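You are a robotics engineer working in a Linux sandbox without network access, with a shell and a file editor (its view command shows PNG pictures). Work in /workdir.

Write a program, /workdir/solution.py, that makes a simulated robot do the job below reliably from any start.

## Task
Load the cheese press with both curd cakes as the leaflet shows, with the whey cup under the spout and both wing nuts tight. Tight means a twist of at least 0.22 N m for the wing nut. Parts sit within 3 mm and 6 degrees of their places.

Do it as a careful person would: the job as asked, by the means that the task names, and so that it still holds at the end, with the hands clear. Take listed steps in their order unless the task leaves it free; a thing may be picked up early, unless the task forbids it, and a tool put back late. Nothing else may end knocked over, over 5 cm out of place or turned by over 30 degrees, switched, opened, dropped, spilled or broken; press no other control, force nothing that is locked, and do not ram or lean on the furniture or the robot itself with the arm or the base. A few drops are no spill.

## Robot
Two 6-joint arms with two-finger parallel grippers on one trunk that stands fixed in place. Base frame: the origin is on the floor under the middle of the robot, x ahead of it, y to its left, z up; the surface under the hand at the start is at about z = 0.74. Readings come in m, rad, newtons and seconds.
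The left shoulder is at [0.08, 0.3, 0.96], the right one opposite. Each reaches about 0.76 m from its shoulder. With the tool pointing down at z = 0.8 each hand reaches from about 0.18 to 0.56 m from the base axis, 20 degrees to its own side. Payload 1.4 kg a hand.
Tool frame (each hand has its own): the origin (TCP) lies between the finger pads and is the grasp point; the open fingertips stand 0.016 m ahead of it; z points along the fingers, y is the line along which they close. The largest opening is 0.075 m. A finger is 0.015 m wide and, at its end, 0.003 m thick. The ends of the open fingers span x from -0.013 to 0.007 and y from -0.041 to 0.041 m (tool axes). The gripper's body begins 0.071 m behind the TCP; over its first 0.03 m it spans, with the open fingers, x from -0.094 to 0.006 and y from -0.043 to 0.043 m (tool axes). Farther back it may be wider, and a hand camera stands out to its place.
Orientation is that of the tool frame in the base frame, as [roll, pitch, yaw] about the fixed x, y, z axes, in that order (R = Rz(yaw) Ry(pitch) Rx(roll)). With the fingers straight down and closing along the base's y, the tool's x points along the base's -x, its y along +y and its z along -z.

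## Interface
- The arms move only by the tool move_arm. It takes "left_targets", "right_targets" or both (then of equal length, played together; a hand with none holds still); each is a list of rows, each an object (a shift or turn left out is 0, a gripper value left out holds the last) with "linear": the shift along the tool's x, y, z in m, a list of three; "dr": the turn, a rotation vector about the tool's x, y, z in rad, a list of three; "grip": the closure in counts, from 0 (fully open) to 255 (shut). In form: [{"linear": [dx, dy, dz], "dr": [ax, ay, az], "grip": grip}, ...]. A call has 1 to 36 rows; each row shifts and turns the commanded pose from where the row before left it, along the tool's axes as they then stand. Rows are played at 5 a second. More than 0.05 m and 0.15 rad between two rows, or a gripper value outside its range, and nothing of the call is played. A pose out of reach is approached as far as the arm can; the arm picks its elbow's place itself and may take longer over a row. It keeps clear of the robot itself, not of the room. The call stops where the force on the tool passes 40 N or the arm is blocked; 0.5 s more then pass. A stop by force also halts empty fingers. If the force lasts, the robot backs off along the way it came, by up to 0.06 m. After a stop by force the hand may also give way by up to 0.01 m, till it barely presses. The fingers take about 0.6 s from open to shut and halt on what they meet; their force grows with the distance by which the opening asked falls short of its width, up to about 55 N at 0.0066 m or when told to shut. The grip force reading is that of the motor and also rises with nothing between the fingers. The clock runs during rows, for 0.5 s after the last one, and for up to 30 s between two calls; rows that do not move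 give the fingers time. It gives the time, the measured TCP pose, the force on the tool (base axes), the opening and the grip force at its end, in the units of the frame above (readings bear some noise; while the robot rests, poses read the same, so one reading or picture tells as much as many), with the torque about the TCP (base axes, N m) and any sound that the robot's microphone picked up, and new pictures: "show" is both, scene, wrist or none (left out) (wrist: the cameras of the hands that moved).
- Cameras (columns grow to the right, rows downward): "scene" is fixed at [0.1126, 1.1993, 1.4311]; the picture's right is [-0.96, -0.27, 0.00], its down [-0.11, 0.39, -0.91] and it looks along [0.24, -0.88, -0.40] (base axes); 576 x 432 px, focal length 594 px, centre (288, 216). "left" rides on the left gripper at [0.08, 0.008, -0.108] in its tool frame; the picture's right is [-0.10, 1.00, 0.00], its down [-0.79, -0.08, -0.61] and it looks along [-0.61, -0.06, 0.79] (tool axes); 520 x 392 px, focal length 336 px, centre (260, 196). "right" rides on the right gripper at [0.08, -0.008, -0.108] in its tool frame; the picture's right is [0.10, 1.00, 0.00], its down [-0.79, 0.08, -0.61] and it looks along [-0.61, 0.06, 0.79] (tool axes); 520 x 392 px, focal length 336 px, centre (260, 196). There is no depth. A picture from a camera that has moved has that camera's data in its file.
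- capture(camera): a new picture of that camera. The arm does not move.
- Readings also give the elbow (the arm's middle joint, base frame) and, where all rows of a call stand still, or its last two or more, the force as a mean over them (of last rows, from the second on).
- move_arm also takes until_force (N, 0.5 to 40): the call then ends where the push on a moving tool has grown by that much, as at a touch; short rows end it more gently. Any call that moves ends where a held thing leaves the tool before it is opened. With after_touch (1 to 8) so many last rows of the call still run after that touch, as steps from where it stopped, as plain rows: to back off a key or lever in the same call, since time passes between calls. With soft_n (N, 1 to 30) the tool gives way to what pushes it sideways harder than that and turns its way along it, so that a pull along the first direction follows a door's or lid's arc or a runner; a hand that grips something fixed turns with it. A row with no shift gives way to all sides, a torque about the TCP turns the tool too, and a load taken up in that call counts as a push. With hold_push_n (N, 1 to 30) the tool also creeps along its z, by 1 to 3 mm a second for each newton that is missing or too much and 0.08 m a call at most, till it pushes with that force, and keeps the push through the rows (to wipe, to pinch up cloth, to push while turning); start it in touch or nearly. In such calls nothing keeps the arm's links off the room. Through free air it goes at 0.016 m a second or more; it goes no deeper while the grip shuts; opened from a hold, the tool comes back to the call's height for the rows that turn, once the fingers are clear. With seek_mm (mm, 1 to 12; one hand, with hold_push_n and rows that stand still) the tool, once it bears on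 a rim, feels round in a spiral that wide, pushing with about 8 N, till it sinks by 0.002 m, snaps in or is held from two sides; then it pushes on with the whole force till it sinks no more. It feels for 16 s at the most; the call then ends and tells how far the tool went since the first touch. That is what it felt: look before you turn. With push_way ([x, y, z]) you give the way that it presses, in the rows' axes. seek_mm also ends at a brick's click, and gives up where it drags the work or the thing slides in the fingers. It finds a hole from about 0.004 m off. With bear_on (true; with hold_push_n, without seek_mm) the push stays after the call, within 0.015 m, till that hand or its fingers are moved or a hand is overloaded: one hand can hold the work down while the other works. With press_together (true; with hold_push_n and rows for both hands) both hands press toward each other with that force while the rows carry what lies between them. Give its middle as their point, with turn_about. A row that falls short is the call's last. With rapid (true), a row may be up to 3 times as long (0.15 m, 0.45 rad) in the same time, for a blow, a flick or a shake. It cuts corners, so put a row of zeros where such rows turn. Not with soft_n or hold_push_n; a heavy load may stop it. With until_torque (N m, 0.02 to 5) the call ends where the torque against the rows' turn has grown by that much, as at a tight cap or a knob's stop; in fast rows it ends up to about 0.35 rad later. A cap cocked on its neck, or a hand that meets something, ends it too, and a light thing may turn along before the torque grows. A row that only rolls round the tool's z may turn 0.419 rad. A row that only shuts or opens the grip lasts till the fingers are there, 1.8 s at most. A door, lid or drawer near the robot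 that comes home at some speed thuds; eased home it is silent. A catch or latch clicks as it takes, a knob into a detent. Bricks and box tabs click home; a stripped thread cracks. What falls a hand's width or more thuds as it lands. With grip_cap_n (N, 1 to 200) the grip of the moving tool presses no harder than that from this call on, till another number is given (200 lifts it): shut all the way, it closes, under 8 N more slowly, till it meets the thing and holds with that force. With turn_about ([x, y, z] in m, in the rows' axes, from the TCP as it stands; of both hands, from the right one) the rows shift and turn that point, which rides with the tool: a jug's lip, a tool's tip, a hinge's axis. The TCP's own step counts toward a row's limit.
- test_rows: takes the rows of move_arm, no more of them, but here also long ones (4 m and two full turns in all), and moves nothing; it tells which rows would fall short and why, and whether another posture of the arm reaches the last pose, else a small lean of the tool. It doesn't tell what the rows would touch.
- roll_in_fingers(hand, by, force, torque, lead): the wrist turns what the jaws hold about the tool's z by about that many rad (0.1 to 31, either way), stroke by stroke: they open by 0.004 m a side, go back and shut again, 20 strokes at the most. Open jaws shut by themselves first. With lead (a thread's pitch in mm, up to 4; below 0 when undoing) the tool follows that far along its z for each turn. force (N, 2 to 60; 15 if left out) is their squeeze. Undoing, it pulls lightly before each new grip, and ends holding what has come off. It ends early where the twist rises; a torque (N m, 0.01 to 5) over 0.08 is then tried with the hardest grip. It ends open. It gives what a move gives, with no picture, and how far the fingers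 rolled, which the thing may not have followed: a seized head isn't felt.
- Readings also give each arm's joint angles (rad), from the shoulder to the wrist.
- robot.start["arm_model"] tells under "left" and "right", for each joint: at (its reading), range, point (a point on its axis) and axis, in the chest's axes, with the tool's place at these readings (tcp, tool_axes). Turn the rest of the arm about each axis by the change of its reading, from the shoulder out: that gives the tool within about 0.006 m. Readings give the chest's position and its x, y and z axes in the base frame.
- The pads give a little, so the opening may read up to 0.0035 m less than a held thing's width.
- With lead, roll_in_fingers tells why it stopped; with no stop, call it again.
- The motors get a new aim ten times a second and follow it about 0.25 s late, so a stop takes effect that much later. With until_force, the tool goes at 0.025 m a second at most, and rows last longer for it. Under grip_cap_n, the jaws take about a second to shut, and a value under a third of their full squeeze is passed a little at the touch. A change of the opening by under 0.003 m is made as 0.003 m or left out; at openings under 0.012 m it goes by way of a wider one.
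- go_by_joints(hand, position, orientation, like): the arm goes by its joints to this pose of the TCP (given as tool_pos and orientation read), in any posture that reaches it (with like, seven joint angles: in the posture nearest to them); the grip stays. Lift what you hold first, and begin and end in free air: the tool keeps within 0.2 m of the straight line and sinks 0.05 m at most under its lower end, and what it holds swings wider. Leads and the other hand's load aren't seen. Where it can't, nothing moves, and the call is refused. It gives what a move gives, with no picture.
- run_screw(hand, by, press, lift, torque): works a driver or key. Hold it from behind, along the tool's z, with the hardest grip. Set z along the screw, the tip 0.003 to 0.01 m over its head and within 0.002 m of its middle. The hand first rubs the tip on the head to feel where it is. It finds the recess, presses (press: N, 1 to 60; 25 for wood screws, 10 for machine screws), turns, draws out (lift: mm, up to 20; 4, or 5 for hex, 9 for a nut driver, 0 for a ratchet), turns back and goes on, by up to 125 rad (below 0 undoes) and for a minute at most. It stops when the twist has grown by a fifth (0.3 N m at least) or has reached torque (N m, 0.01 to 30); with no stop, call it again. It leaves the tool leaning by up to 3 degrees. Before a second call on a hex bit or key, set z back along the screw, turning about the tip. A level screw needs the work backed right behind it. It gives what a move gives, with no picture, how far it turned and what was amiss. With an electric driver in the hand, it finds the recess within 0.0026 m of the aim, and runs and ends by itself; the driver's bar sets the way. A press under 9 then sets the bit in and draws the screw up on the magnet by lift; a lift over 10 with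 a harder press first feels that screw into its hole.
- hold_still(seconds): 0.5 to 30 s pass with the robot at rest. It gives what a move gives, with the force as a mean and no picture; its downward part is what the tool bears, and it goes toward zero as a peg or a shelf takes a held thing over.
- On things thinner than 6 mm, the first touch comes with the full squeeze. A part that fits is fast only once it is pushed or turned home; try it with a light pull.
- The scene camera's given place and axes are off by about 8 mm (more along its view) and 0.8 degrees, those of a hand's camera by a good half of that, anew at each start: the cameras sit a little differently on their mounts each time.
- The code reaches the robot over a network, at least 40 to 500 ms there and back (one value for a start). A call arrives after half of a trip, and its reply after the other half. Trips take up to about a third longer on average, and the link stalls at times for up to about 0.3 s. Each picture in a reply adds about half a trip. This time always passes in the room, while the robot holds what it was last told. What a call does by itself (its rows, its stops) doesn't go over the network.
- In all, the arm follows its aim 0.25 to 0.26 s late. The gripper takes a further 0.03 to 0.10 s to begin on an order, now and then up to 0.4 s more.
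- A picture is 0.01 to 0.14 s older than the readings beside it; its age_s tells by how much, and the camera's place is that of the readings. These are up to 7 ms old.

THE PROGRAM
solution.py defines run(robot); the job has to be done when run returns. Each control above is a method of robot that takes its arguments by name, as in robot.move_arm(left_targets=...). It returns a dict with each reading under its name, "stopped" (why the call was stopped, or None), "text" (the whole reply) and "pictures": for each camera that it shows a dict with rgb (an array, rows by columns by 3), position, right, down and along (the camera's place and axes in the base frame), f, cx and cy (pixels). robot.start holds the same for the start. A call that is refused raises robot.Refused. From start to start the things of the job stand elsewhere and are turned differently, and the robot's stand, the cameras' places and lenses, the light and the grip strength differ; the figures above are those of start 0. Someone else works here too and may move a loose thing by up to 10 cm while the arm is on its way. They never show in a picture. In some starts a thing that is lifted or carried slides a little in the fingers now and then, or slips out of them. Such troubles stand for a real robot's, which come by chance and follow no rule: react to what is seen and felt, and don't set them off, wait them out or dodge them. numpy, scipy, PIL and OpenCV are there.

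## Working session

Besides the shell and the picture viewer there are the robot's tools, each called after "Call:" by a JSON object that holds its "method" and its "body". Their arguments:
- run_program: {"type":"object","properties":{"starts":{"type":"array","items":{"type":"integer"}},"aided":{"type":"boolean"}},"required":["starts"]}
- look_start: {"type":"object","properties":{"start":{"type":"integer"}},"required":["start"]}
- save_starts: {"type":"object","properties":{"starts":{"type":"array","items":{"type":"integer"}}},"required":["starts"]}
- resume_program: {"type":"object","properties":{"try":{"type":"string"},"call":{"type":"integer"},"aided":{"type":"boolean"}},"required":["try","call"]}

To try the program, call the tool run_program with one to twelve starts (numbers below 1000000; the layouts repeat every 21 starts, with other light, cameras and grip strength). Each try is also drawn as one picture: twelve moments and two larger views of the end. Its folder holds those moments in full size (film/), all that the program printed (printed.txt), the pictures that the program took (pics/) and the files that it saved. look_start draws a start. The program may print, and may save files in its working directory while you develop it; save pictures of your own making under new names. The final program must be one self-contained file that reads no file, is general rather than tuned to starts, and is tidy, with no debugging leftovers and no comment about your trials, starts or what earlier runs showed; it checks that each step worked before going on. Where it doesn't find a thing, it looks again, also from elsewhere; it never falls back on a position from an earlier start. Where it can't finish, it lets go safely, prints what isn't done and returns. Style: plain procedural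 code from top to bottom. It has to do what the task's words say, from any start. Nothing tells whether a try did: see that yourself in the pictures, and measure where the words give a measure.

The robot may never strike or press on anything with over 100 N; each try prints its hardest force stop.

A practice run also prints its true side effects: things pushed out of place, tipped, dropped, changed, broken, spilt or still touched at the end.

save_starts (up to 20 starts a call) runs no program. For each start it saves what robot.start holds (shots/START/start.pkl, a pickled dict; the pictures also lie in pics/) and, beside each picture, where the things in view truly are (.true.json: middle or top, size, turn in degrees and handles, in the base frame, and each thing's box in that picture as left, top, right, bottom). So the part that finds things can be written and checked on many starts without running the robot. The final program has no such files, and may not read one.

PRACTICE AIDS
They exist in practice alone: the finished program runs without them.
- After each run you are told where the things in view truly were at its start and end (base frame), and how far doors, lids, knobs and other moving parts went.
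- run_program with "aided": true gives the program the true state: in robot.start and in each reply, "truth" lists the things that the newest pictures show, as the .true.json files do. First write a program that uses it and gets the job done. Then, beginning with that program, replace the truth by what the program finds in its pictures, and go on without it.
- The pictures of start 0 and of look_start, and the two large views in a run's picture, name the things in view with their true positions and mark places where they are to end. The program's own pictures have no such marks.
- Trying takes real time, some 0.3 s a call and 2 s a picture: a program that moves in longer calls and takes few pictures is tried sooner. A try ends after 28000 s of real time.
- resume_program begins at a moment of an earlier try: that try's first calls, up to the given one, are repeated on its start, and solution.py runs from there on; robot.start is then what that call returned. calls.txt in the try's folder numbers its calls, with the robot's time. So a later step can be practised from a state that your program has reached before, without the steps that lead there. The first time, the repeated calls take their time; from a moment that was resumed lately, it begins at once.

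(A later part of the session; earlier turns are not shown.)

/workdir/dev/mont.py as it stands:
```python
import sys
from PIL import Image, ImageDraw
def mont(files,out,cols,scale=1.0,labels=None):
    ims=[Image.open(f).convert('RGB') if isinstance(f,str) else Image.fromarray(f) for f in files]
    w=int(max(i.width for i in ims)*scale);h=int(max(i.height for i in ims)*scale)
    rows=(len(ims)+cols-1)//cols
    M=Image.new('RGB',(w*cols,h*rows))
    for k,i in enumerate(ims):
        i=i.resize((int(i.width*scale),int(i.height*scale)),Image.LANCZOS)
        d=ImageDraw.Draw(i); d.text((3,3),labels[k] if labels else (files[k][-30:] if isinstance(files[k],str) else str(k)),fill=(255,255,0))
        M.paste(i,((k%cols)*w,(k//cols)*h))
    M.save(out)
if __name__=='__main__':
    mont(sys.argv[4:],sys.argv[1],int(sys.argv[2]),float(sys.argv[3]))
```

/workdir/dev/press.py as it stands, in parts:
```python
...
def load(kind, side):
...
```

View /workdir/dev/m.png

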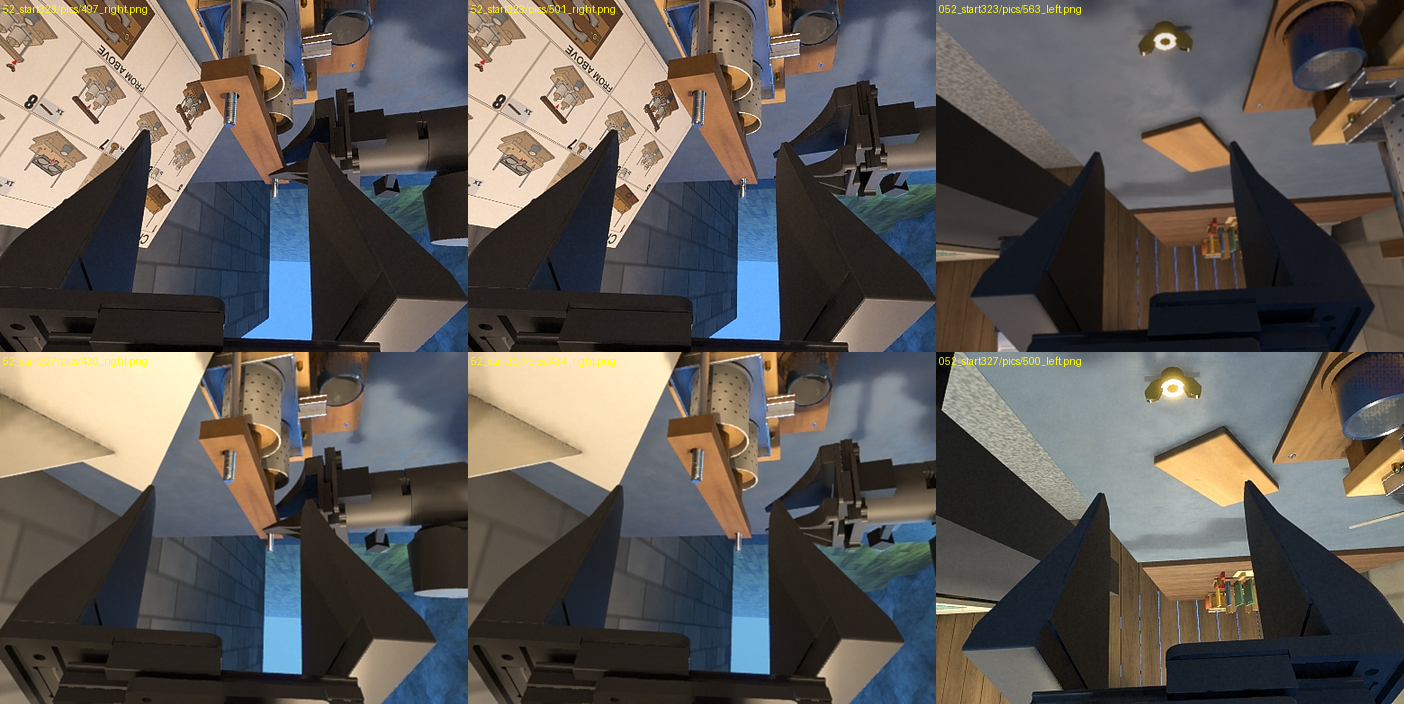

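View /workdir/dev/m2.png

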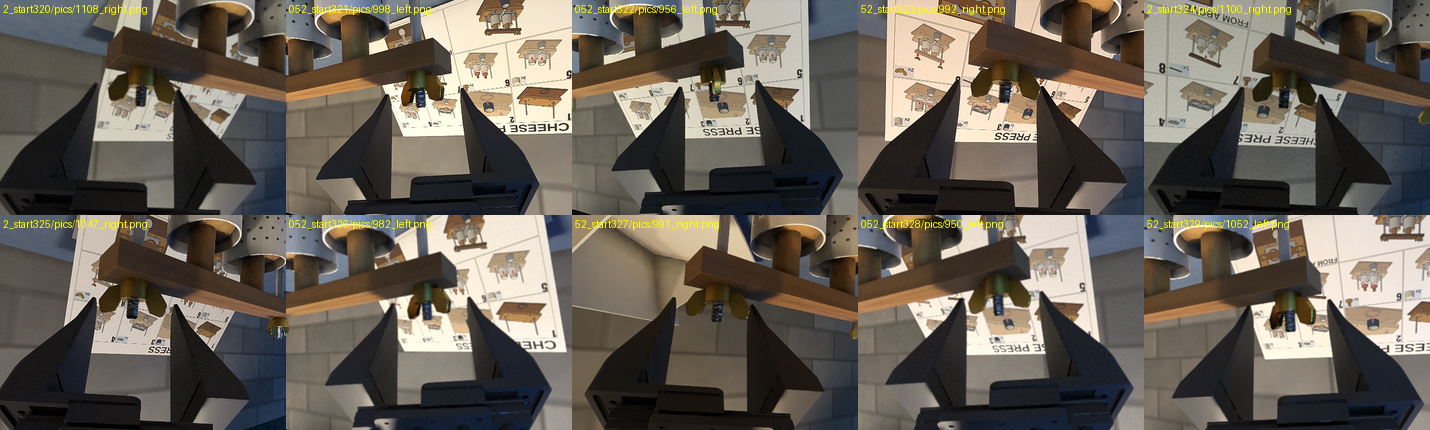

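```bash
cd /workdir; ls runs/052_start327/film; P=$(ls runs/052_start327/pics/*.png | sort -V | head -7); python3 dev/mont.py dev/m.png 3 0.8 runs/052_start327/film/00_*.png runs/052_start327/film/11_*.png $P
for s in 325 326; do L=$(ls runs/052_start$s/pics/*.png | sort -V | awk 'NR<=200 && NR%2==0'); python3 dev/mont.py dev/s$s.png 12 0.27 $L; done; ls runs/052_start325/pics/*.png | wc -l; ls runs/052_start326/pics/*.png | wc -l
```

```text
00_0s.png
01_48s.png
02_120s.png
03_195s.png
04_308s.png
05_472s.png
06_651s.png
07_848s.png
08_1044s.png
09_1289s.png
10_1591s.png
11_1945s.png
236
235
```

View /workdir/dev/m.png

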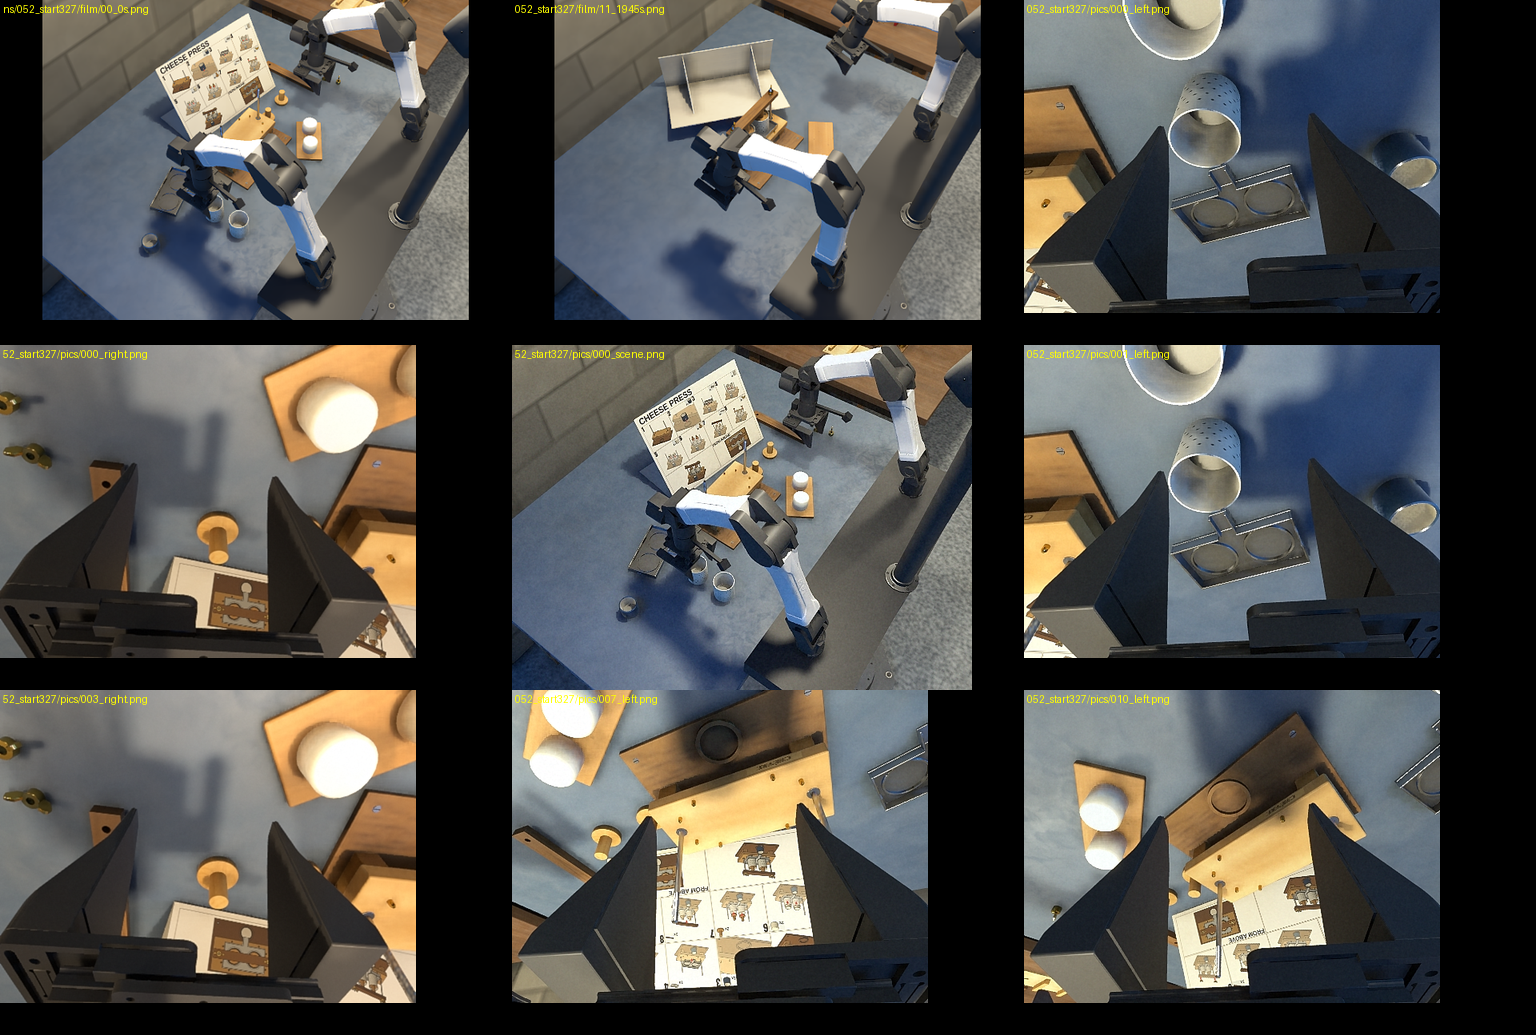

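View /workdir/dev/s325.png

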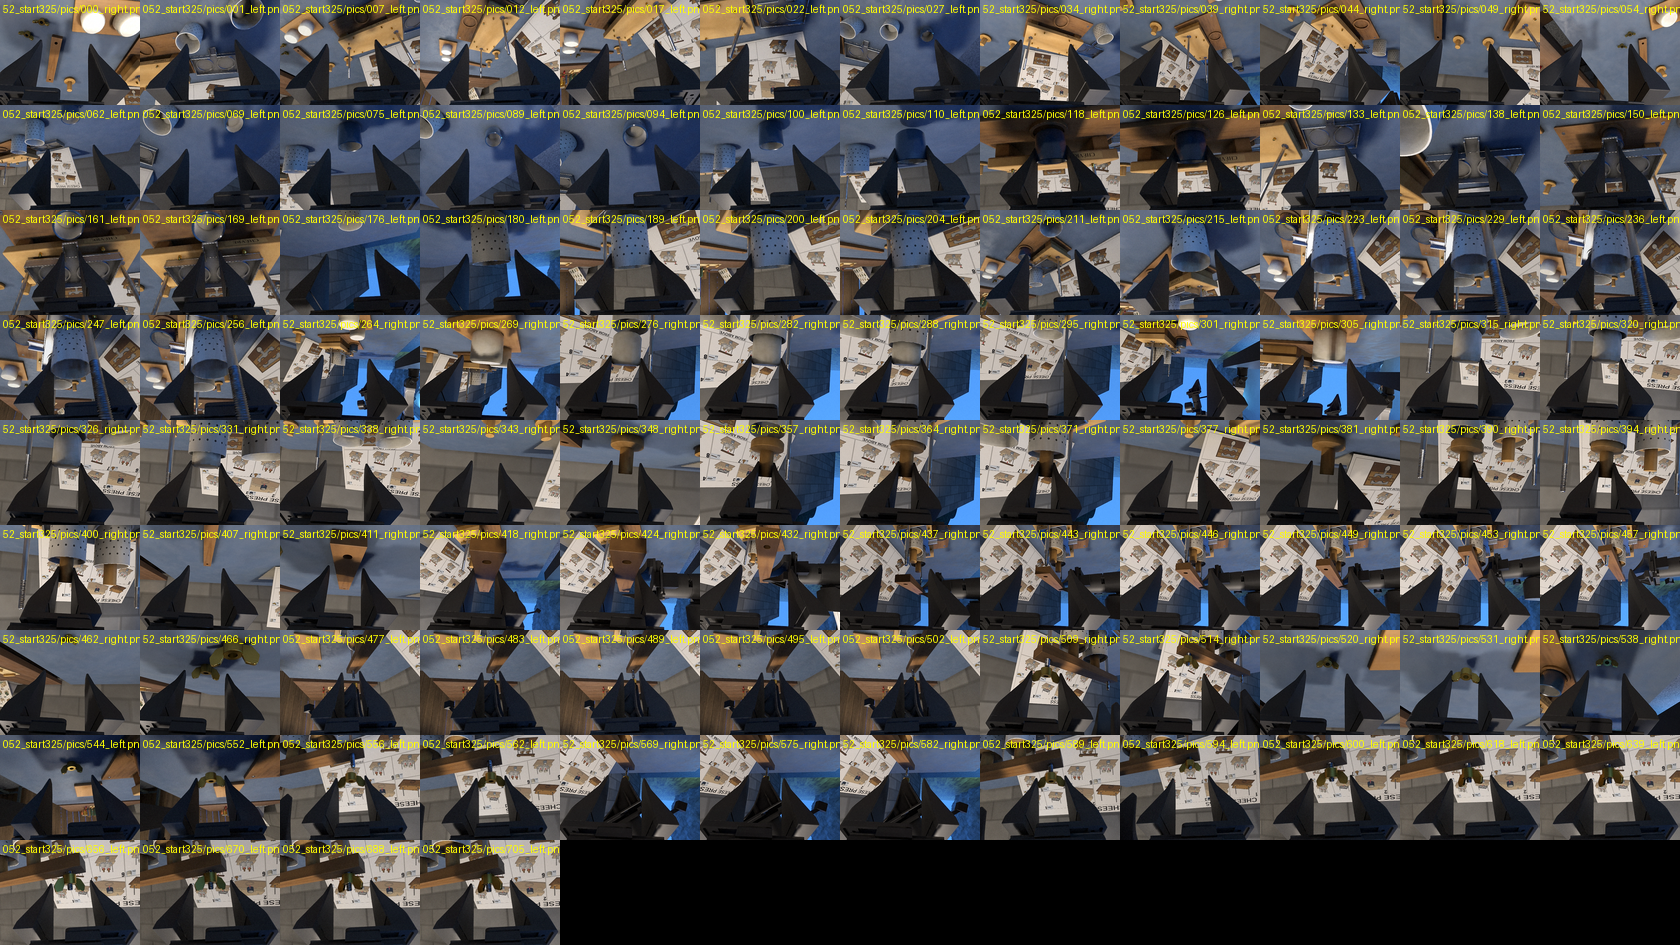

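View /workdir/dev/s326.png

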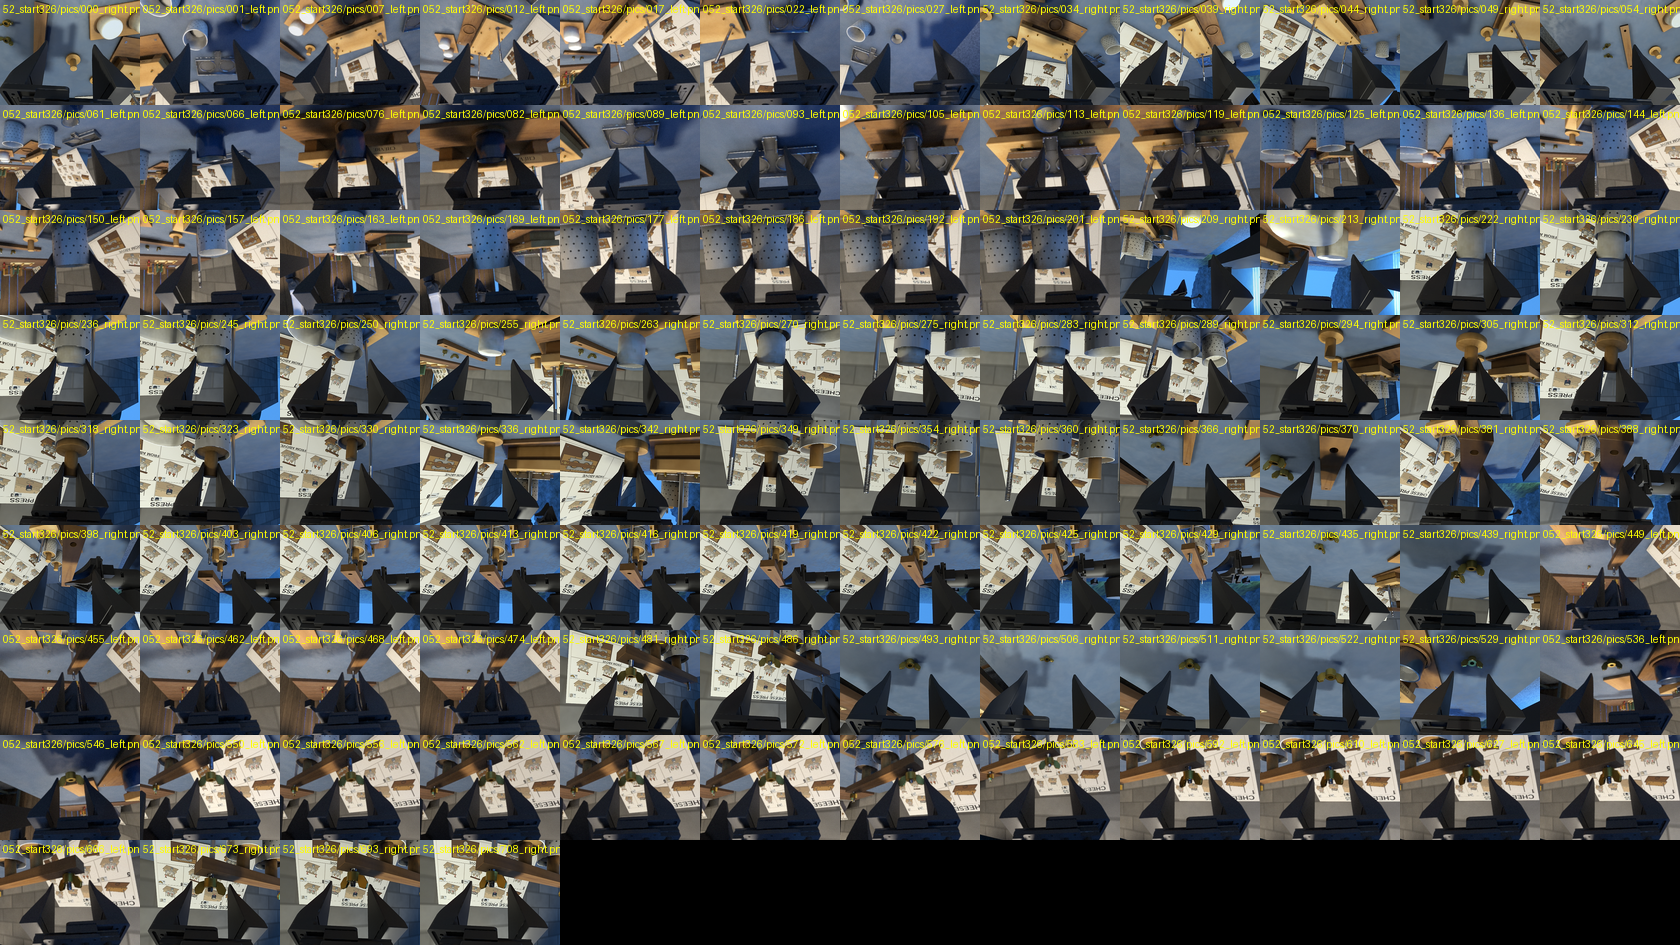

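```bash
cd /workdir; python3 dev/mont.py dev/m.png 4 0.7 runs/052_start327/film/*.png; L=$(ls runs/052_start327/pics/*.png | sort -V | awk 'NR<=132'); python3 dev/mont.py dev/s327.png 12 0.27 $L; grep -n -i "leaflet\|LEAF" dev/src/*.py
```

```text
(no output)
```

View /workdir/dev/m.png

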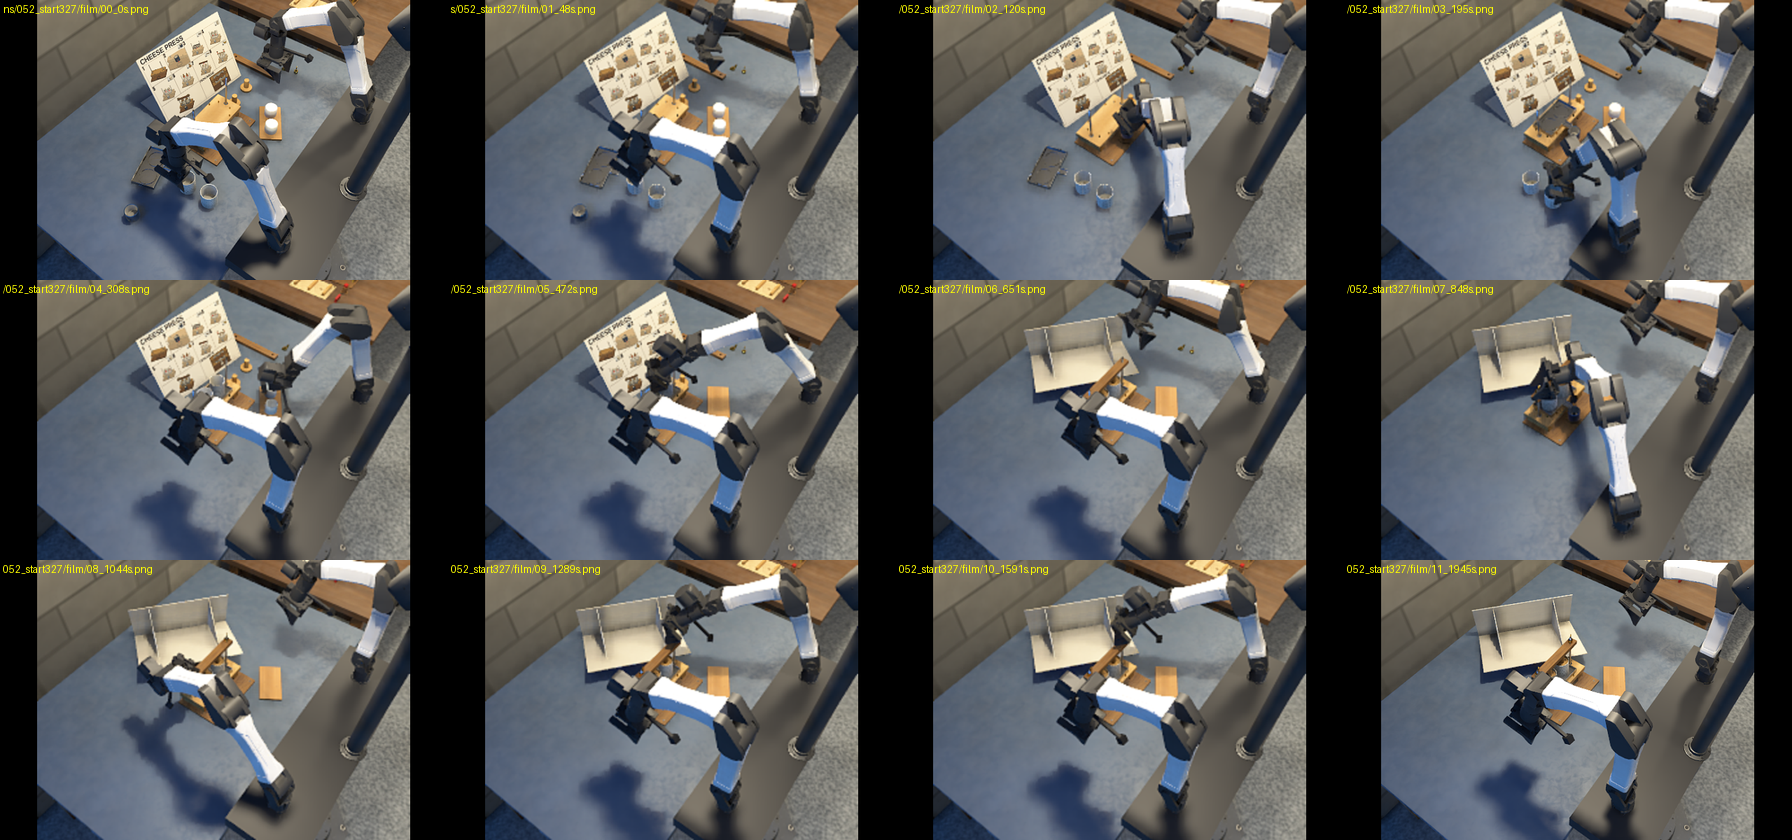

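View /workdir/dev/s327.png

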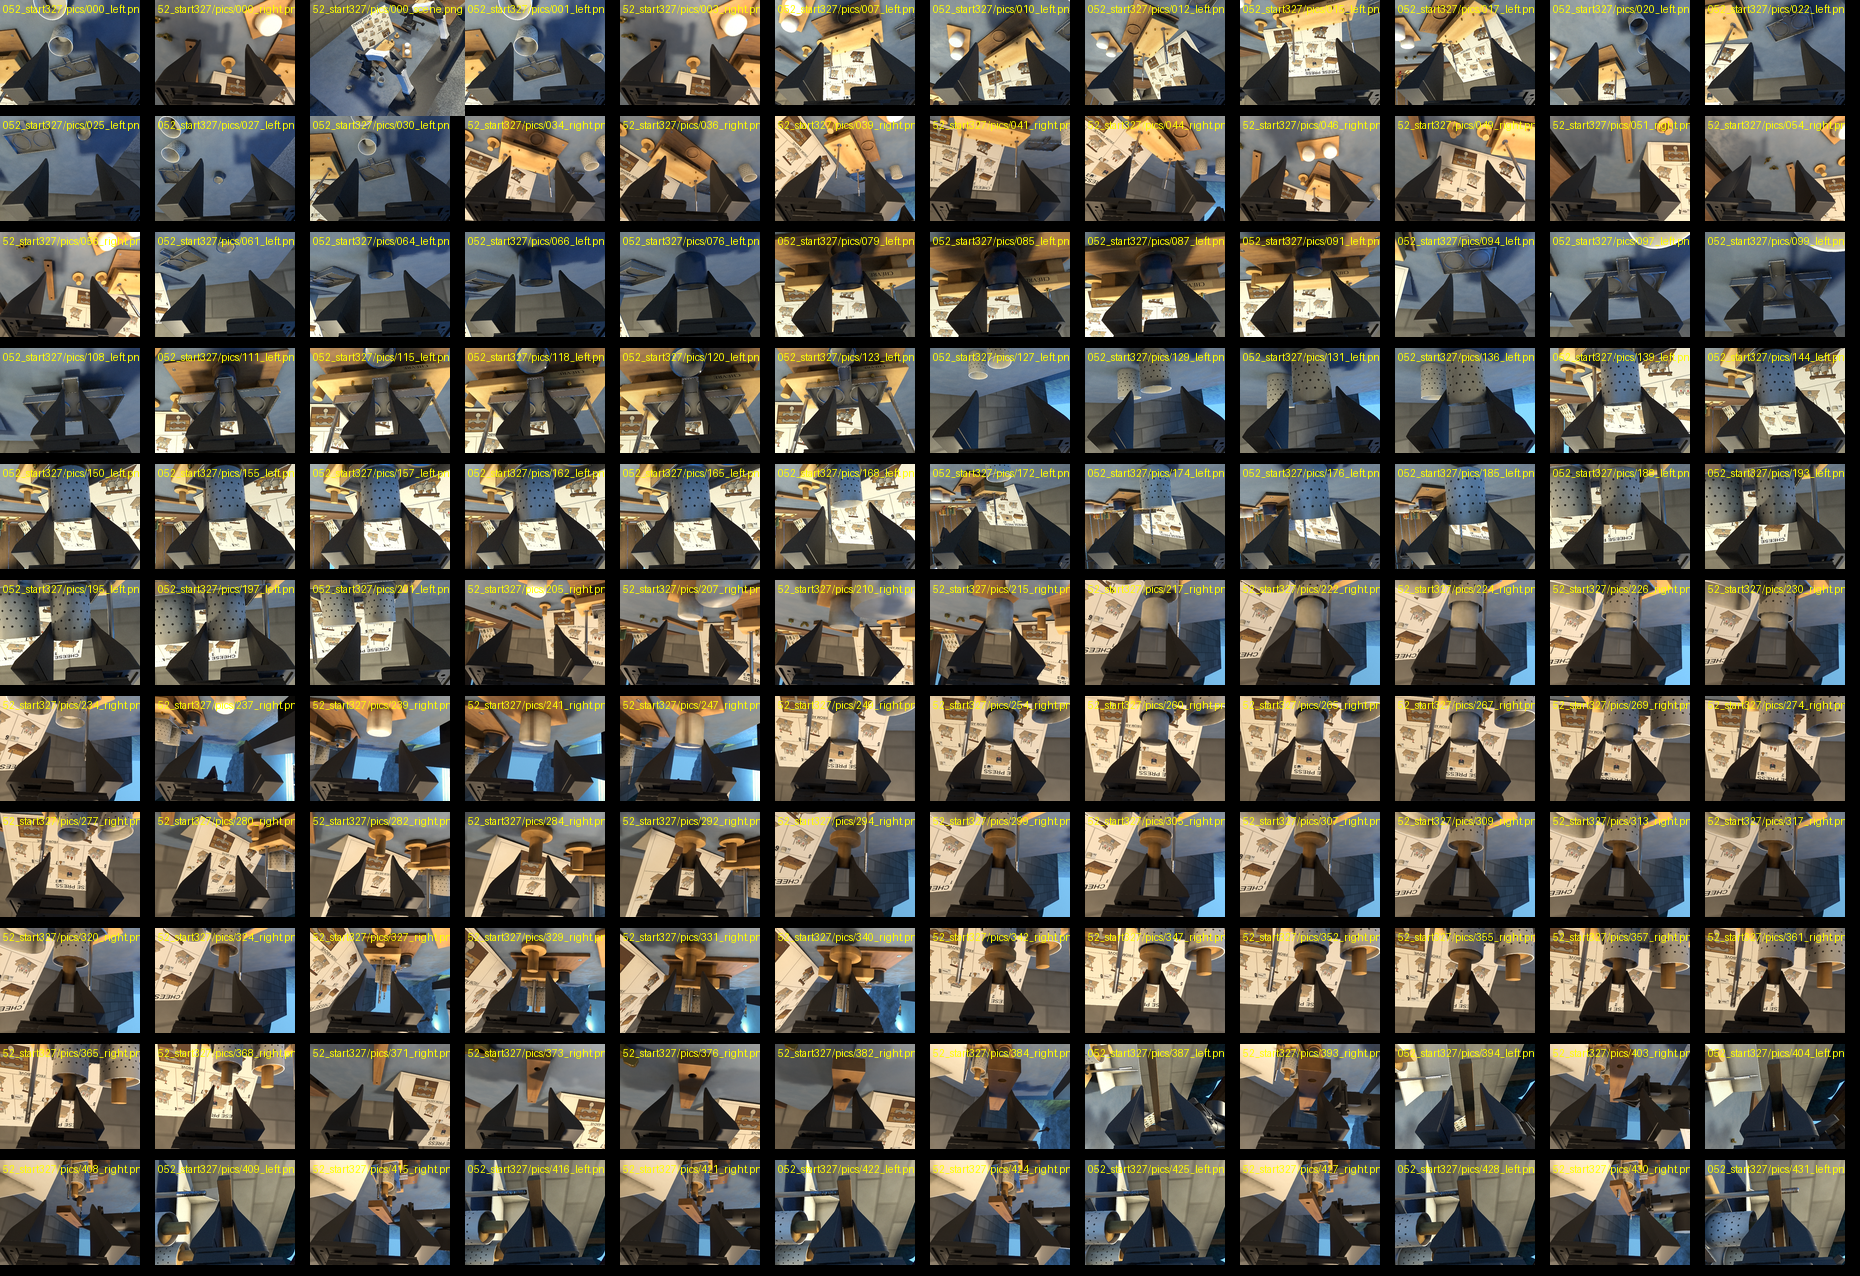

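```bash
cd /workdir; cat dev/src/50_motion.py; cat dev/src/84_bar.py
```

```text
# ---------------------------------------------------------------- moving

def play(arm, aims, grip=None, **options):
    """Send joint aims as rows, in as many calls as it takes."""
    rows = []
    for aim in aims:
        ends = chain(arm, np.array([arm.aim, aim]))[0]
        whole = inv(ends[0]) @ ends[1]
        parts = int(max(norm(whole[:3, 3]) / 0.047, norm(turn_of(whole)) / 0.14)) + 1
        poses = chain(arm, np.linspace(arm.aim, aim, parts + 1))[0]
        rows += [dict(linear=step[:3, 3].tolist(), dr=turn_of(step).tolist()) for step in inv(poses[:-1]) @ poses[1:]]
        arm.aim = aim
    if grip is not None:
        rows[0]['grip'] = grip
    for part in np.array_split(rows, (len(rows) + 35) // 36):
        take_reading(world.robot.move_arm(**{arm.name + '_targets': list(part)}, **options))
        stopped, short = world.reading['stopped'], 'out of reach' in world.reading['text']
        if stopped or short:
            arm.aim, arm.astray = (arm.q, 0) if stopped else (led(arm, arm.q, 0), 3)
            if grip is None:
                kind = Slipped if 'left the tool' in (stopped or '') else Trouble
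                raise kind(f"the {arm.name} arm {stopped or 'fell short of its aim'}")


def drive_terms(arm, q, way):
    lever, one = gravity_levers(arm, q), np.ones_like(q)
    load = -WEIGHTS[arm.held.kind] * gravity_levers(arm, q, arm.held.pose[:3, 3]) if arm.held else 0 * q
    return np.stack([one, lever, q - (0, 0.4, 1.5, 0.6, 1.57, 0), load, way * one, way * np.abs(lever), one, way * one], -1)


def led(arm, q, way):
    """The aim that brings the joints to q, where each moves the given way."""
    return q + (drive_terms(arm, q, way) * arm.drive).sum(-1)


def refresh_drive(arm, terms, kept):
    """Forget some terms of the lead, in part."""
    scale = np.ones((6, 8))
    scale[:, terms] = np.reshape(kept, (-1, 1))
    arm.drive = DRIVE_USUAL + (arm.drive - DRIVE_USUAL) * scale
    arm.drive_cov = (arm.drive_cov * scale[:, None] * scale[..., None]
                     + np.eye(8) * ((1 - scale ** 2) * DRIVE_SPREAD ** 2)[:, None])


def learn_drive(arm, aim, way, stuck):
    terms = drive_terms(arm, arm.q, way) * np.abs(way)[:, None]
    spread = np.einsum('jab,jb->ja', arm.drive_cov, terms)
    gain = spread / ((spread * terms).sum(1) + 0.0012 ** 2)[:, None]
    arm.drive += gain * (aim + 0.002 * way * stuck - led(arm, arm.q, way))[:, None]
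    arm.drive_cov -= gain[..., None] * spread[:, None]


def follow(arm, path, step=0.025, free=True, **options):
    """Go through true joint angles.  Each aim leads by the friction of the joints that move,
    and the last one lets them rest.  What is missed in free air improves that lead,
    or shows where the robot has its aim after a row fell short."""
    goals = [arm.q] + [q - joint_errors(arm, q) for q in path]
    change = np.abs(goals[-1] - goals[0])
    refresh_drive(arm, slice(6, 8), 0.96 * np.exp(-change / 0.2 - norm(change) / 0.8))
    aims, way = [], np.zeros(6)
    for start, end in zip(goals, goals[1:]):
        before, way = way, np.where(np.abs(end - start) > 0.0008, np.sign(end - start), 0)
        if (way != before).any():
            aims.append(led(arm, start, 0.75 * way))
        ends = chain(arm, np.array([start, end]))[0]
        whole = inv(ends[0]) @ ends[1]
        count = int(max(norm(whole[:3, 3]), 0.25 * norm(turn_of(whole))) / step) + 1
        aims += list(led(arm, np.linspace(start, end, count + 1)[1:], way))
    play(arm, aims + aims[-1:] * 2 + [led(arm, goals[-1], 0)], **options)
    if free and arm.astray:
        arm.aim, arm.astray = arm.aim + np.abs(way) * (arm.q - goals[-1]), arm.astray - 1
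    elif free:
        if np.abs(goals[-1] - arm.q).max() < 0.08:
            learn_drive(arm, aims[-1], way, arm.q == goals[0])
        elif norm((chain(arm, goals[-1])[0] - chain(arm, arm.q)[0]) @ (0, 0, 0.05, 1)) > 0.02:
            raise Trouble(f'the {arm.name} arm did not get to where it was sent')


def through(arm, poses, near=None):
    """Joint angles for a row of tool poses."""
    path, room = solve_joints(arm, poses, joints_of(arm) if near is None else near)
    if room.min() < -0.5:
        raise Trouble(f'the {arm.name} arm cannot reach that far')
    return path


def straight(arm, pose):
    """Joint angles along the straight way of the tool to a pose."""
    now = tool_of(arm)
    shift, turn = pose[:3, 3] - now[:3, 3], turn_of(pose @ inv(now))
    count = int(max(norm(shift), 0.2 * norm(turn)) / 0.02) + 1
    return through(arm, [frame(now[:3, 3] + part * shift, part * turn) @ shifted(now, -now[:3, 3])
                         for part in np.arange(1, count + 1) / count])


def slide(arm, shift, step=0.012, **options):
    follow(arm, straight(arm, shifted(tool_of(arm), shift)), step, **options)


def settle(arm, goal, point, within, weights, tries, free=True):
    """Bring a frame that rides on the tool to its goal, with few joints and those that slip least."""
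    for attempt in range(tries + 1):
        pose, rates = chain(arm, joints_of(arm))
        now = pose @ point
        miss = np.r_[goal[:3, 3] - now[:3, 3], turn_of(goal @ inv(now))] * weights
        if norm(miss) < within or attempt == tries:
            return norm(miss) < 2 * within
        rates[:3] += np.cross(rates[3:].T, now[:3, 3] - pose[:3, 3]).T
        rates *= np.array(weights)[:, None]
        choices = []
        for used in (np.arange(1, 64)[:, None] >> np.arange(6)) & 1:
            part = rates * used
            change = np.linalg.solve(part.T @ part + 1e-5 * np.eye(6), part.T @ miss)
            choices.append((norm(part @ change - miss) ** 2 + (0.0013 * norm(part)) ** 2, change))
        cost, change = min(choices, key=lambda choice: choice[0])
        if cost > 1.5 * norm(miss) ** 2 or np.abs(change).max() < 0.0008:
            return norm(miss) < 2 * within
        follow(arm, [joints_of(arm) + change], 0.012, free)


def set_grip(arm, opening, force=200):
    count = int(np.clip(round(255 * (1 - opening / OPEN)), 0, 255))
    play(arm, [arm.aim] * 3, count, grip_cap_n=force)


# ---------------------------------------------------------------- keeping clear

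SHELF = model(box(-0.09, 0.162, -0.435, 0.435, TABLE, 0.858, ''), step=0.1)
ROOM = 0.03


def hand_skin(opening):
    return np.vstack([carry(at, shape.skin) for shape, at in hand_parts(opening)])


def moving_skin(arm):
    load = [carry(arm.held.pose, arm.held.shape.skin)] if arm.held else []
    return np.vstack([hand_skin(arm.opening)] + load)


def scenery(apart_from):
    return [(t.shape, place_of(t)) for t in world.things if t is not apart_from] + [(SHELF, np.eye(4))]


def obstacles(arm):
    """What an arm may run into, as shapes with their poses."""
    other = other_than(arm)
    return scenery(arm.held) + [(shape, tool_of(other) @ at) for shape, at in hand_parts(other.opening)]


def clearance(poses, skin, around):
    """For each tool pose, the gap between the skin and the table or the obstacles, up to ROOM."""
    if len(poses) > 80:
        return np.r_[clearance(poses[:80], skin, around), clearance(poses[80:], skin, around)]
    points = carry(poses, skin)
    gap = np.minimum(points[..., 2].min(1) - TABLE, ROOM)
    for shape, at in around:
        corners = carry(at, np.stack(np.meshgrid(*zip(shape.low, shape.high)), -1).reshape(-1, 3))
        which, point = np.nonzero(((points > corners.min(0) - ROOM) & (points < corners.max(0) + ROOM)).all(2))
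        np.minimum.at(gap, which, distance(shape, carry(inv(at), points[which, point])))
    return gap


def plan_route(arm, goal, margin, detours=()):
    """Shortest clear way to joint angles, through places above, short of and beside both ends."""
    ends = np.array([joints_of(arm), goal])
    anchors = chain(arm, np.linspace(*ends, 3))[0]
    places = []
    for anchor in anchors:
        inward, backward = unit(np.array([arm.base - anchor[:3, 3], -anchor[:3, 2] - anchor[:3, 0]]) * (1, 1, 0))
        shifts = [by * inward for by in (0, 0.05, 0.11, 0.18)] + [0.09 * backward]
        shifts += [by * np.cross(UP, inward) for by in detours]
        places += [shifted(anchor, up * UP + shift)
                   for up in (0, 0.04, 0.09, 0.15, 0.22) for shift in shifts if up or shift.any()]
    nodes, room = solve_joints(arm, places)
    nodes = np.vstack([ends, nodes[room > 0]])
    skin, around = moving_skin(arm), obstacles(arm)
    marks = carry(chain(arm, nodes)[0], np.array([(0, 0, 0), (0.1, 0, -0.1), (-0.05, 0.1, -0.1)]))
    lengths = norm(marks[:, None] - marks, axis=3).max(2)
    at_ends = clearance(anchors[::2], skin, around)

    def clear(a, b):
        poses = chain(arm, np.linspace(nodes[a], nodes[b], int(lengths[a, b] / 0.012) + 2))[0]
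        away = norm(poses[:, None, :3, 3] - anchors[::2, :3, 3], axis=2)
        wanted = np.minimum((at_ends - 0.002 + 0.1 * away).min(1), margin)
        return all((clearance(poses[k::3], skin, around) > wanted[k::3]).all() for k in (2, 1, 0) if k < len(poses))

    queue, reached = [(0.0, 0.0, [0])], set()
    while queue:
        _, cost, route = heapq.heappop(queue)
        node = route[-1]
        if node in reached or (node and not clear(*route[-2:])):
            continue
        if node == 1:
            return nodes[route[1:]]
        reached.add(node)
        for onward in set(range(len(nodes))) - reached:
            total = cost + lengths[node, onward] + 0.04
            heapq.heappush(queue, (total + 1.3 * lengths[onward, 1], total, route + [onward]))
    return None


def travel(arm, pose):
    goal, room = solve_joints(arm, pose)
    if room[0] < -0.5:
        raise Trouble(f'the {arm.name} arm cannot reach that far')
    for margin, detours in ((0.022, ()), (0.012, ()), (0.01, (-0.12, -0.05, 0.05, 0.12))):
        route = plan_route(arm, goal[0], margin, detours)
        if route is not None:
            return follow(arm, route)
    raise Trouble(f'the {arm.name} arm finds no clear way')


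def reachable(arm, poses):
    """The first of some poses that the arm reaches with room to spare, or else the last."""
    poses = np.array(poses)
    fine = (solve_joints(arm, poses)[1] > 0) & (clearance(poses, moving_skin(arm), obstacles(arm)) > 0.015)
    return poses[fine.argmax()] if fine.any() else poses[-1]


# ---------------------------------------------------------------- the bar

FLAT = hold((0.080, 0, 0.008), 0.016, 200, spare=0.026)
BAR_REST = 0.169
HANDED = np.array([0.001, 0.001, 0.001, 0.03, 0.03, 0.03])
ON_RODS = np.array([0.0005, 0.0005, 0.0015, 0.01, 0.015, 0.004])


def plan_bar(bar, giver):
    """One hand lifts the bar by its sides.  No arm reaches over the rods with that grip,
    so the other hand takes it over in the air, by its top and bottom."""
    taker = other_than(giver)
    side = taker.side
    grips = np.array([leaning(FLAT.point + (0.02 * skew, -0.003 * side, 0), side * (skew - np.pi / 2), np.pi / 2,
                              side * np.pi / 2) @ frame(-PAD) for skew in np.radians([-5, 5, 12])])
    seat = world.press.pose @ upright(0, 0, BAR_REST, side * np.pi / 2)
    seated = grip_costs(taker, bar, seat, grips, 0.05, FLAT.width + 0.010)
    meetings = [upright(x, side * y, 1.0, side * yaw) for x in (0.36, 0.41) for y in (-0.13, -0.08) for yaw in (0.9, 1.2)]
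    costs = np.array([seated + grip_costs(taker, bar, meeting, grips, 0, FLAT.opening) for meeting in meetings])
    meeting, grip = np.unravel_index(costs.argmin(), costs.shape)
    plan = plan_move(giver, bar, meetings[meeting], 0, (0, np.pi))
    plan.cost += costs.min()
    plan.flip = upright(0, 0, 0, plan.turn)
    plan.meeting, plan.second = meetings[meeting] @ plan.flip, plan.flip @ grips[grip]
    return plan


def pass_bar(plan):
    bar, giver, taker = plan.thing, plan.arm, other_than(plan.arm)
    travel(giver, plan.meeting @ inv(bar.pose))
    sight(giver, bar)
    set_grip(taker, FLAT.opening)
    travel(taker, backed(place_of(bar) @ plan.second, 0.06))
    sight(taker, bar)
    settle(taker, backed(place_of(bar) @ plan.second, 0.04), np.eye(4), 0.002, SQUARE, 3)
    follow(taker, straight(taker, place_of(bar) @ plan.second), 0.012)
    sight(giver, bar)
    sight(taker, bar)
    settle(taker, place_of(bar) @ plan.second @ frame(PAD), frame(PAD), 0.0012, (1, 1, 1, 0.06, 0.06, 0.04), 5)
    shut_on(taker, bar, Record(**{**vars(FLAT), 'point': carry(plan.flip, FLAT.point[None])[0]}))
    bar.flip = plan.flip
    loosen(bar, HANDED, inv(bar.pose))
    set_grip(giver, OPEN)
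    draw_back(giver)
    look(giver, bar)
    sight(taker, bar)


def hole_of(bar, side):
    """The frame, in the held bar, of the hole for the rod on one side."""
    return bar.flip @ frame((side * bar.holder.side * ROD_Y, 0, 0))


def hole_height(bar, side):
    return (on_press(bar) @ hole_of(bar, side))[2, 3] - ROD_TOP


def bar_pose(bar, height, slope, aside, skew=0.0):
    """The bar with its near hole so high over the top of its rod, and its far end raised."""
    side = bar.holder.side
    near = rod_frame(side, ROD_TOP + height, side * np.pi / 2 + skew) @ frame(turn=(0, slope, 0))
    return shifted(near, aside) @ inv(hole_of(bar, side))


def see_bar(bar):
    look(other_than(bar.holder), bar)
    look(bar.holder, bar)


def ease_bar(bar, pose, step):
    follow(bar.holder, straight(bar.holder, pose @ inv(bar.pose)), step, free=False)
    see_bar(bar)


def onto_near_rod(bar):
    """Slip the near hole over its rod; gives how far aside from where it was seen it went on."""
    arm, hole, weights = bar.holder, hole_of(bar, bar.holder.side), (1, 1, 0.4, 0.06, 0.015, 0.05)
    for aside in 0.0009 * ASIDE:
        for _ in range(5):
            see_bar(bar)
            goal = bar_pose(bar, 0, 0.035, aside - 0.0025 * sinking(arm, place_of(bar))[0]) @ hole
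            if settle(arm, goal, bar.pose @ hole, 0.0004, weights, 0):
                break
            settle(arm, goal, bar.pose @ hole, 0.0005, weights, 4)
        down = sinking(arm, place_of(bar))[1] * (hole_height(bar, arm.side) + 0.005)
        follow(arm, [joints_of(arm) + down], 0.004, free=False)
        see_bar(bar)
        if hole_height(bar, arm.side) < -0.0025:
            return aside
        rise(arm, 0.008)
    raise Trouble('the bar does not go over the first rod')


def onto_far_rod(bar, aside):
    """Swing the bar about the near rod and lower its far hole; gives the skew at which that went on."""
    arm, hole, weights = bar.holder, hole_of(bar, -bar.holder.side), (1, 0.3, 0.3, 0.05, 0.015, 0.15)
    for skew in 0.0045 * np.array([0, 0, 1, -1, 2, -2]):
        for _ in range(4):
            goal = bar_pose(bar, -0.005, 0.035, aside, skew) @ hole
            if settle(arm, goal, bar.pose @ hole, 0.0005, weights, 0):
                break
            settle(arm, goal, bar.pose @ hole, 0.0005, weights, 3, False)
            see_bar(bar)
        ease_bar(bar, bar_pose(bar, -0.007, -0.005, aside, skew), 0.002)
        if hole_height(bar, -arm.side) < -0.003:
            return skew
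        ease_bar(bar, bar_pose(bar, -0.005, 0.04, aside, skew), 0.004)
    raise Trouble('the bar does not go over the second rod')


def thread_bar(bar):
    """Put the bar over both rods, down onto the followers."""
    arm, watcher = bar.holder, other_than(bar.holder)
    rest(watcher)
    travel(arm, bar_pose(bar, 0.018, 0.035, 0) @ inv(bar.pose))
    watch_rod(watcher, -arm.side)
    aside = onto_near_rod(bar)
    skew = onto_far_rod(bar, aside)
    ease_bar(bar, bar_pose(bar, BAR_REST - ROD_TOP - 0.001, 0, aside, skew), 0.004)
    if max(hole_height(bar, side) for side in SIDES) > BAR_REST - ROD_TOP + 0.012:
        raise Trouble('the bar jams on the rods')
    lying = upright(0, 0, BAR_REST, arm.side * np.pi / 2) @ bar.flip
    let_go(arm, rod_frame(0, BAR_REST)[2, 3])
    tie_to_press(bar, lying, ON_RODS)
    look(watcher, bar)
    sight(arm, bar)
    if on_press(bar)[2, 3] + ROD_Y * tilt_of(on_press(bar)) > BAR_REST + 0.006:
        raise Trouble('the bar does not lie on the followers')
```

```bash
cd /workdir; cat > dev/t_ba.py <<'EOF'
import sys,glob,cv2,numpy as np
rows=[]
for d in sys.argv[2:]:
    fs=sorted(glob.glob(d+'/film/*.png'))
    a,b=cv2.imread(fs[0]),cv2.imread(fs[-1])
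    im=np.hstack([a,b]); im=cv2.resize(im,None,fx=600/im.shape[1],fy=600/im.shape[1],interpolation=cv2.INTER_AREA)
    cv2.putText(im,d[-12:],(3,12),0,0.45,(0,255,255),1); rows.append(im)
while len(rows)%3: rows.append(rows[0]*0)
cv2.imwrite(sys.argv[1],np.vstack([np.hstack(rows[i:i+3]) for i in range(0,len(rows),3)]))
EOF
python3 dev/t_ba.py dev/m.png runs/051_start31* runs/052_start32*; ls shots | tr '\n' ' '; python3 - <<'EOF'
import glob,json
for d in sorted(glob.glob('shots/*'),key=lambda s:int(s.split('/')[1])):
    for f in glob.glob(d+'/**/*.true.json',recursive=True):
        T=json.load(open(f)); T=T if isinstance(T,list) else T.get('things',T)
        L=[t for t in T if 'leaflet' in t['name']]
        if L: print(d,{k:v for k,v in L[0].items() if k not in('name','box')}); break
EOF
```

```text
0 1 10 11 12 13 14 15 16 17 18 19 2 20 21 22 23 3 35 4 5 56 6 7 8 9 shots/4 {'centre': [0.745, -0.075, 0.873], 'size': [0.42, 0.193, 0.265], 'yaw': -99.0, 'tilt': 0, 'foot_top_z': [0.74, 1.005]}
shots/5 {'centre': [0.786, 0.131, 0.873], 'size': [0.42, 0.193, 0.265], 'yaw': -96.0, 'tilt': 0, 'foot_top_z': [0.74, 1.005]}
shots/7 {'centre': [0.742, -0.06, 0.873], 'size': [0.42, 0.193, 0.265], 'yaw': -96.0, 'tilt': 0, 'foot_top_z': [0.74, 1.005]}
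shots/8 {'centre': [0.75, 0.022, 0.873], 'size': [0.42, 0.193, 0.265], 'yaw': -88.0, 'tilt': 0, 'foot_top_z': [0.74, 1.005]}
shots/9 {'centre': [0.733, -0.09, 0.873], 'size': [0.42, 0.193, 0.265], 'yaw': -85.0, 'tilt': 0, 'foot_top_z': [0.74, 1.005]}
shots/10 {'centre': [0.772, 0.158, 0.873], 'size': [0.42, 0.193, 0.265], 'yaw': -85.0, 'tilt': 0, 'foot_top_z': [0.74, 1.005]}
shots/12 {'centre': [0.736, -0.125, 0.873], 'size': [0.42, 0.193, 0.265], 'yaw': -99.0, 'tilt': 0, 'foot_top_z': [0.74, 1.005]}
shots/13 {'centre': [0.764, -0.045, 0.873], 'size': [0.42, 0.193, 0.265], 'yaw': -86.0, 'tilt': 0, 'foot_top_z': [0.74, 1.005]}
shots/18 {'centre': [0.798, 0.176, 0.873], 'size': [0.42, 0.193, 0.265], 'yaw': -76.0, 'tilt': 0, 'foot_top_z': [0.74, 1.005]}
shots/20 {'centre': [0.725, -0.068, 0.873], 'size': [0.42, 0.193, 0.265], 'yaw': -90.0, 'tilt': 0, 'foot_top_z': [0.74, 1.005]}
```

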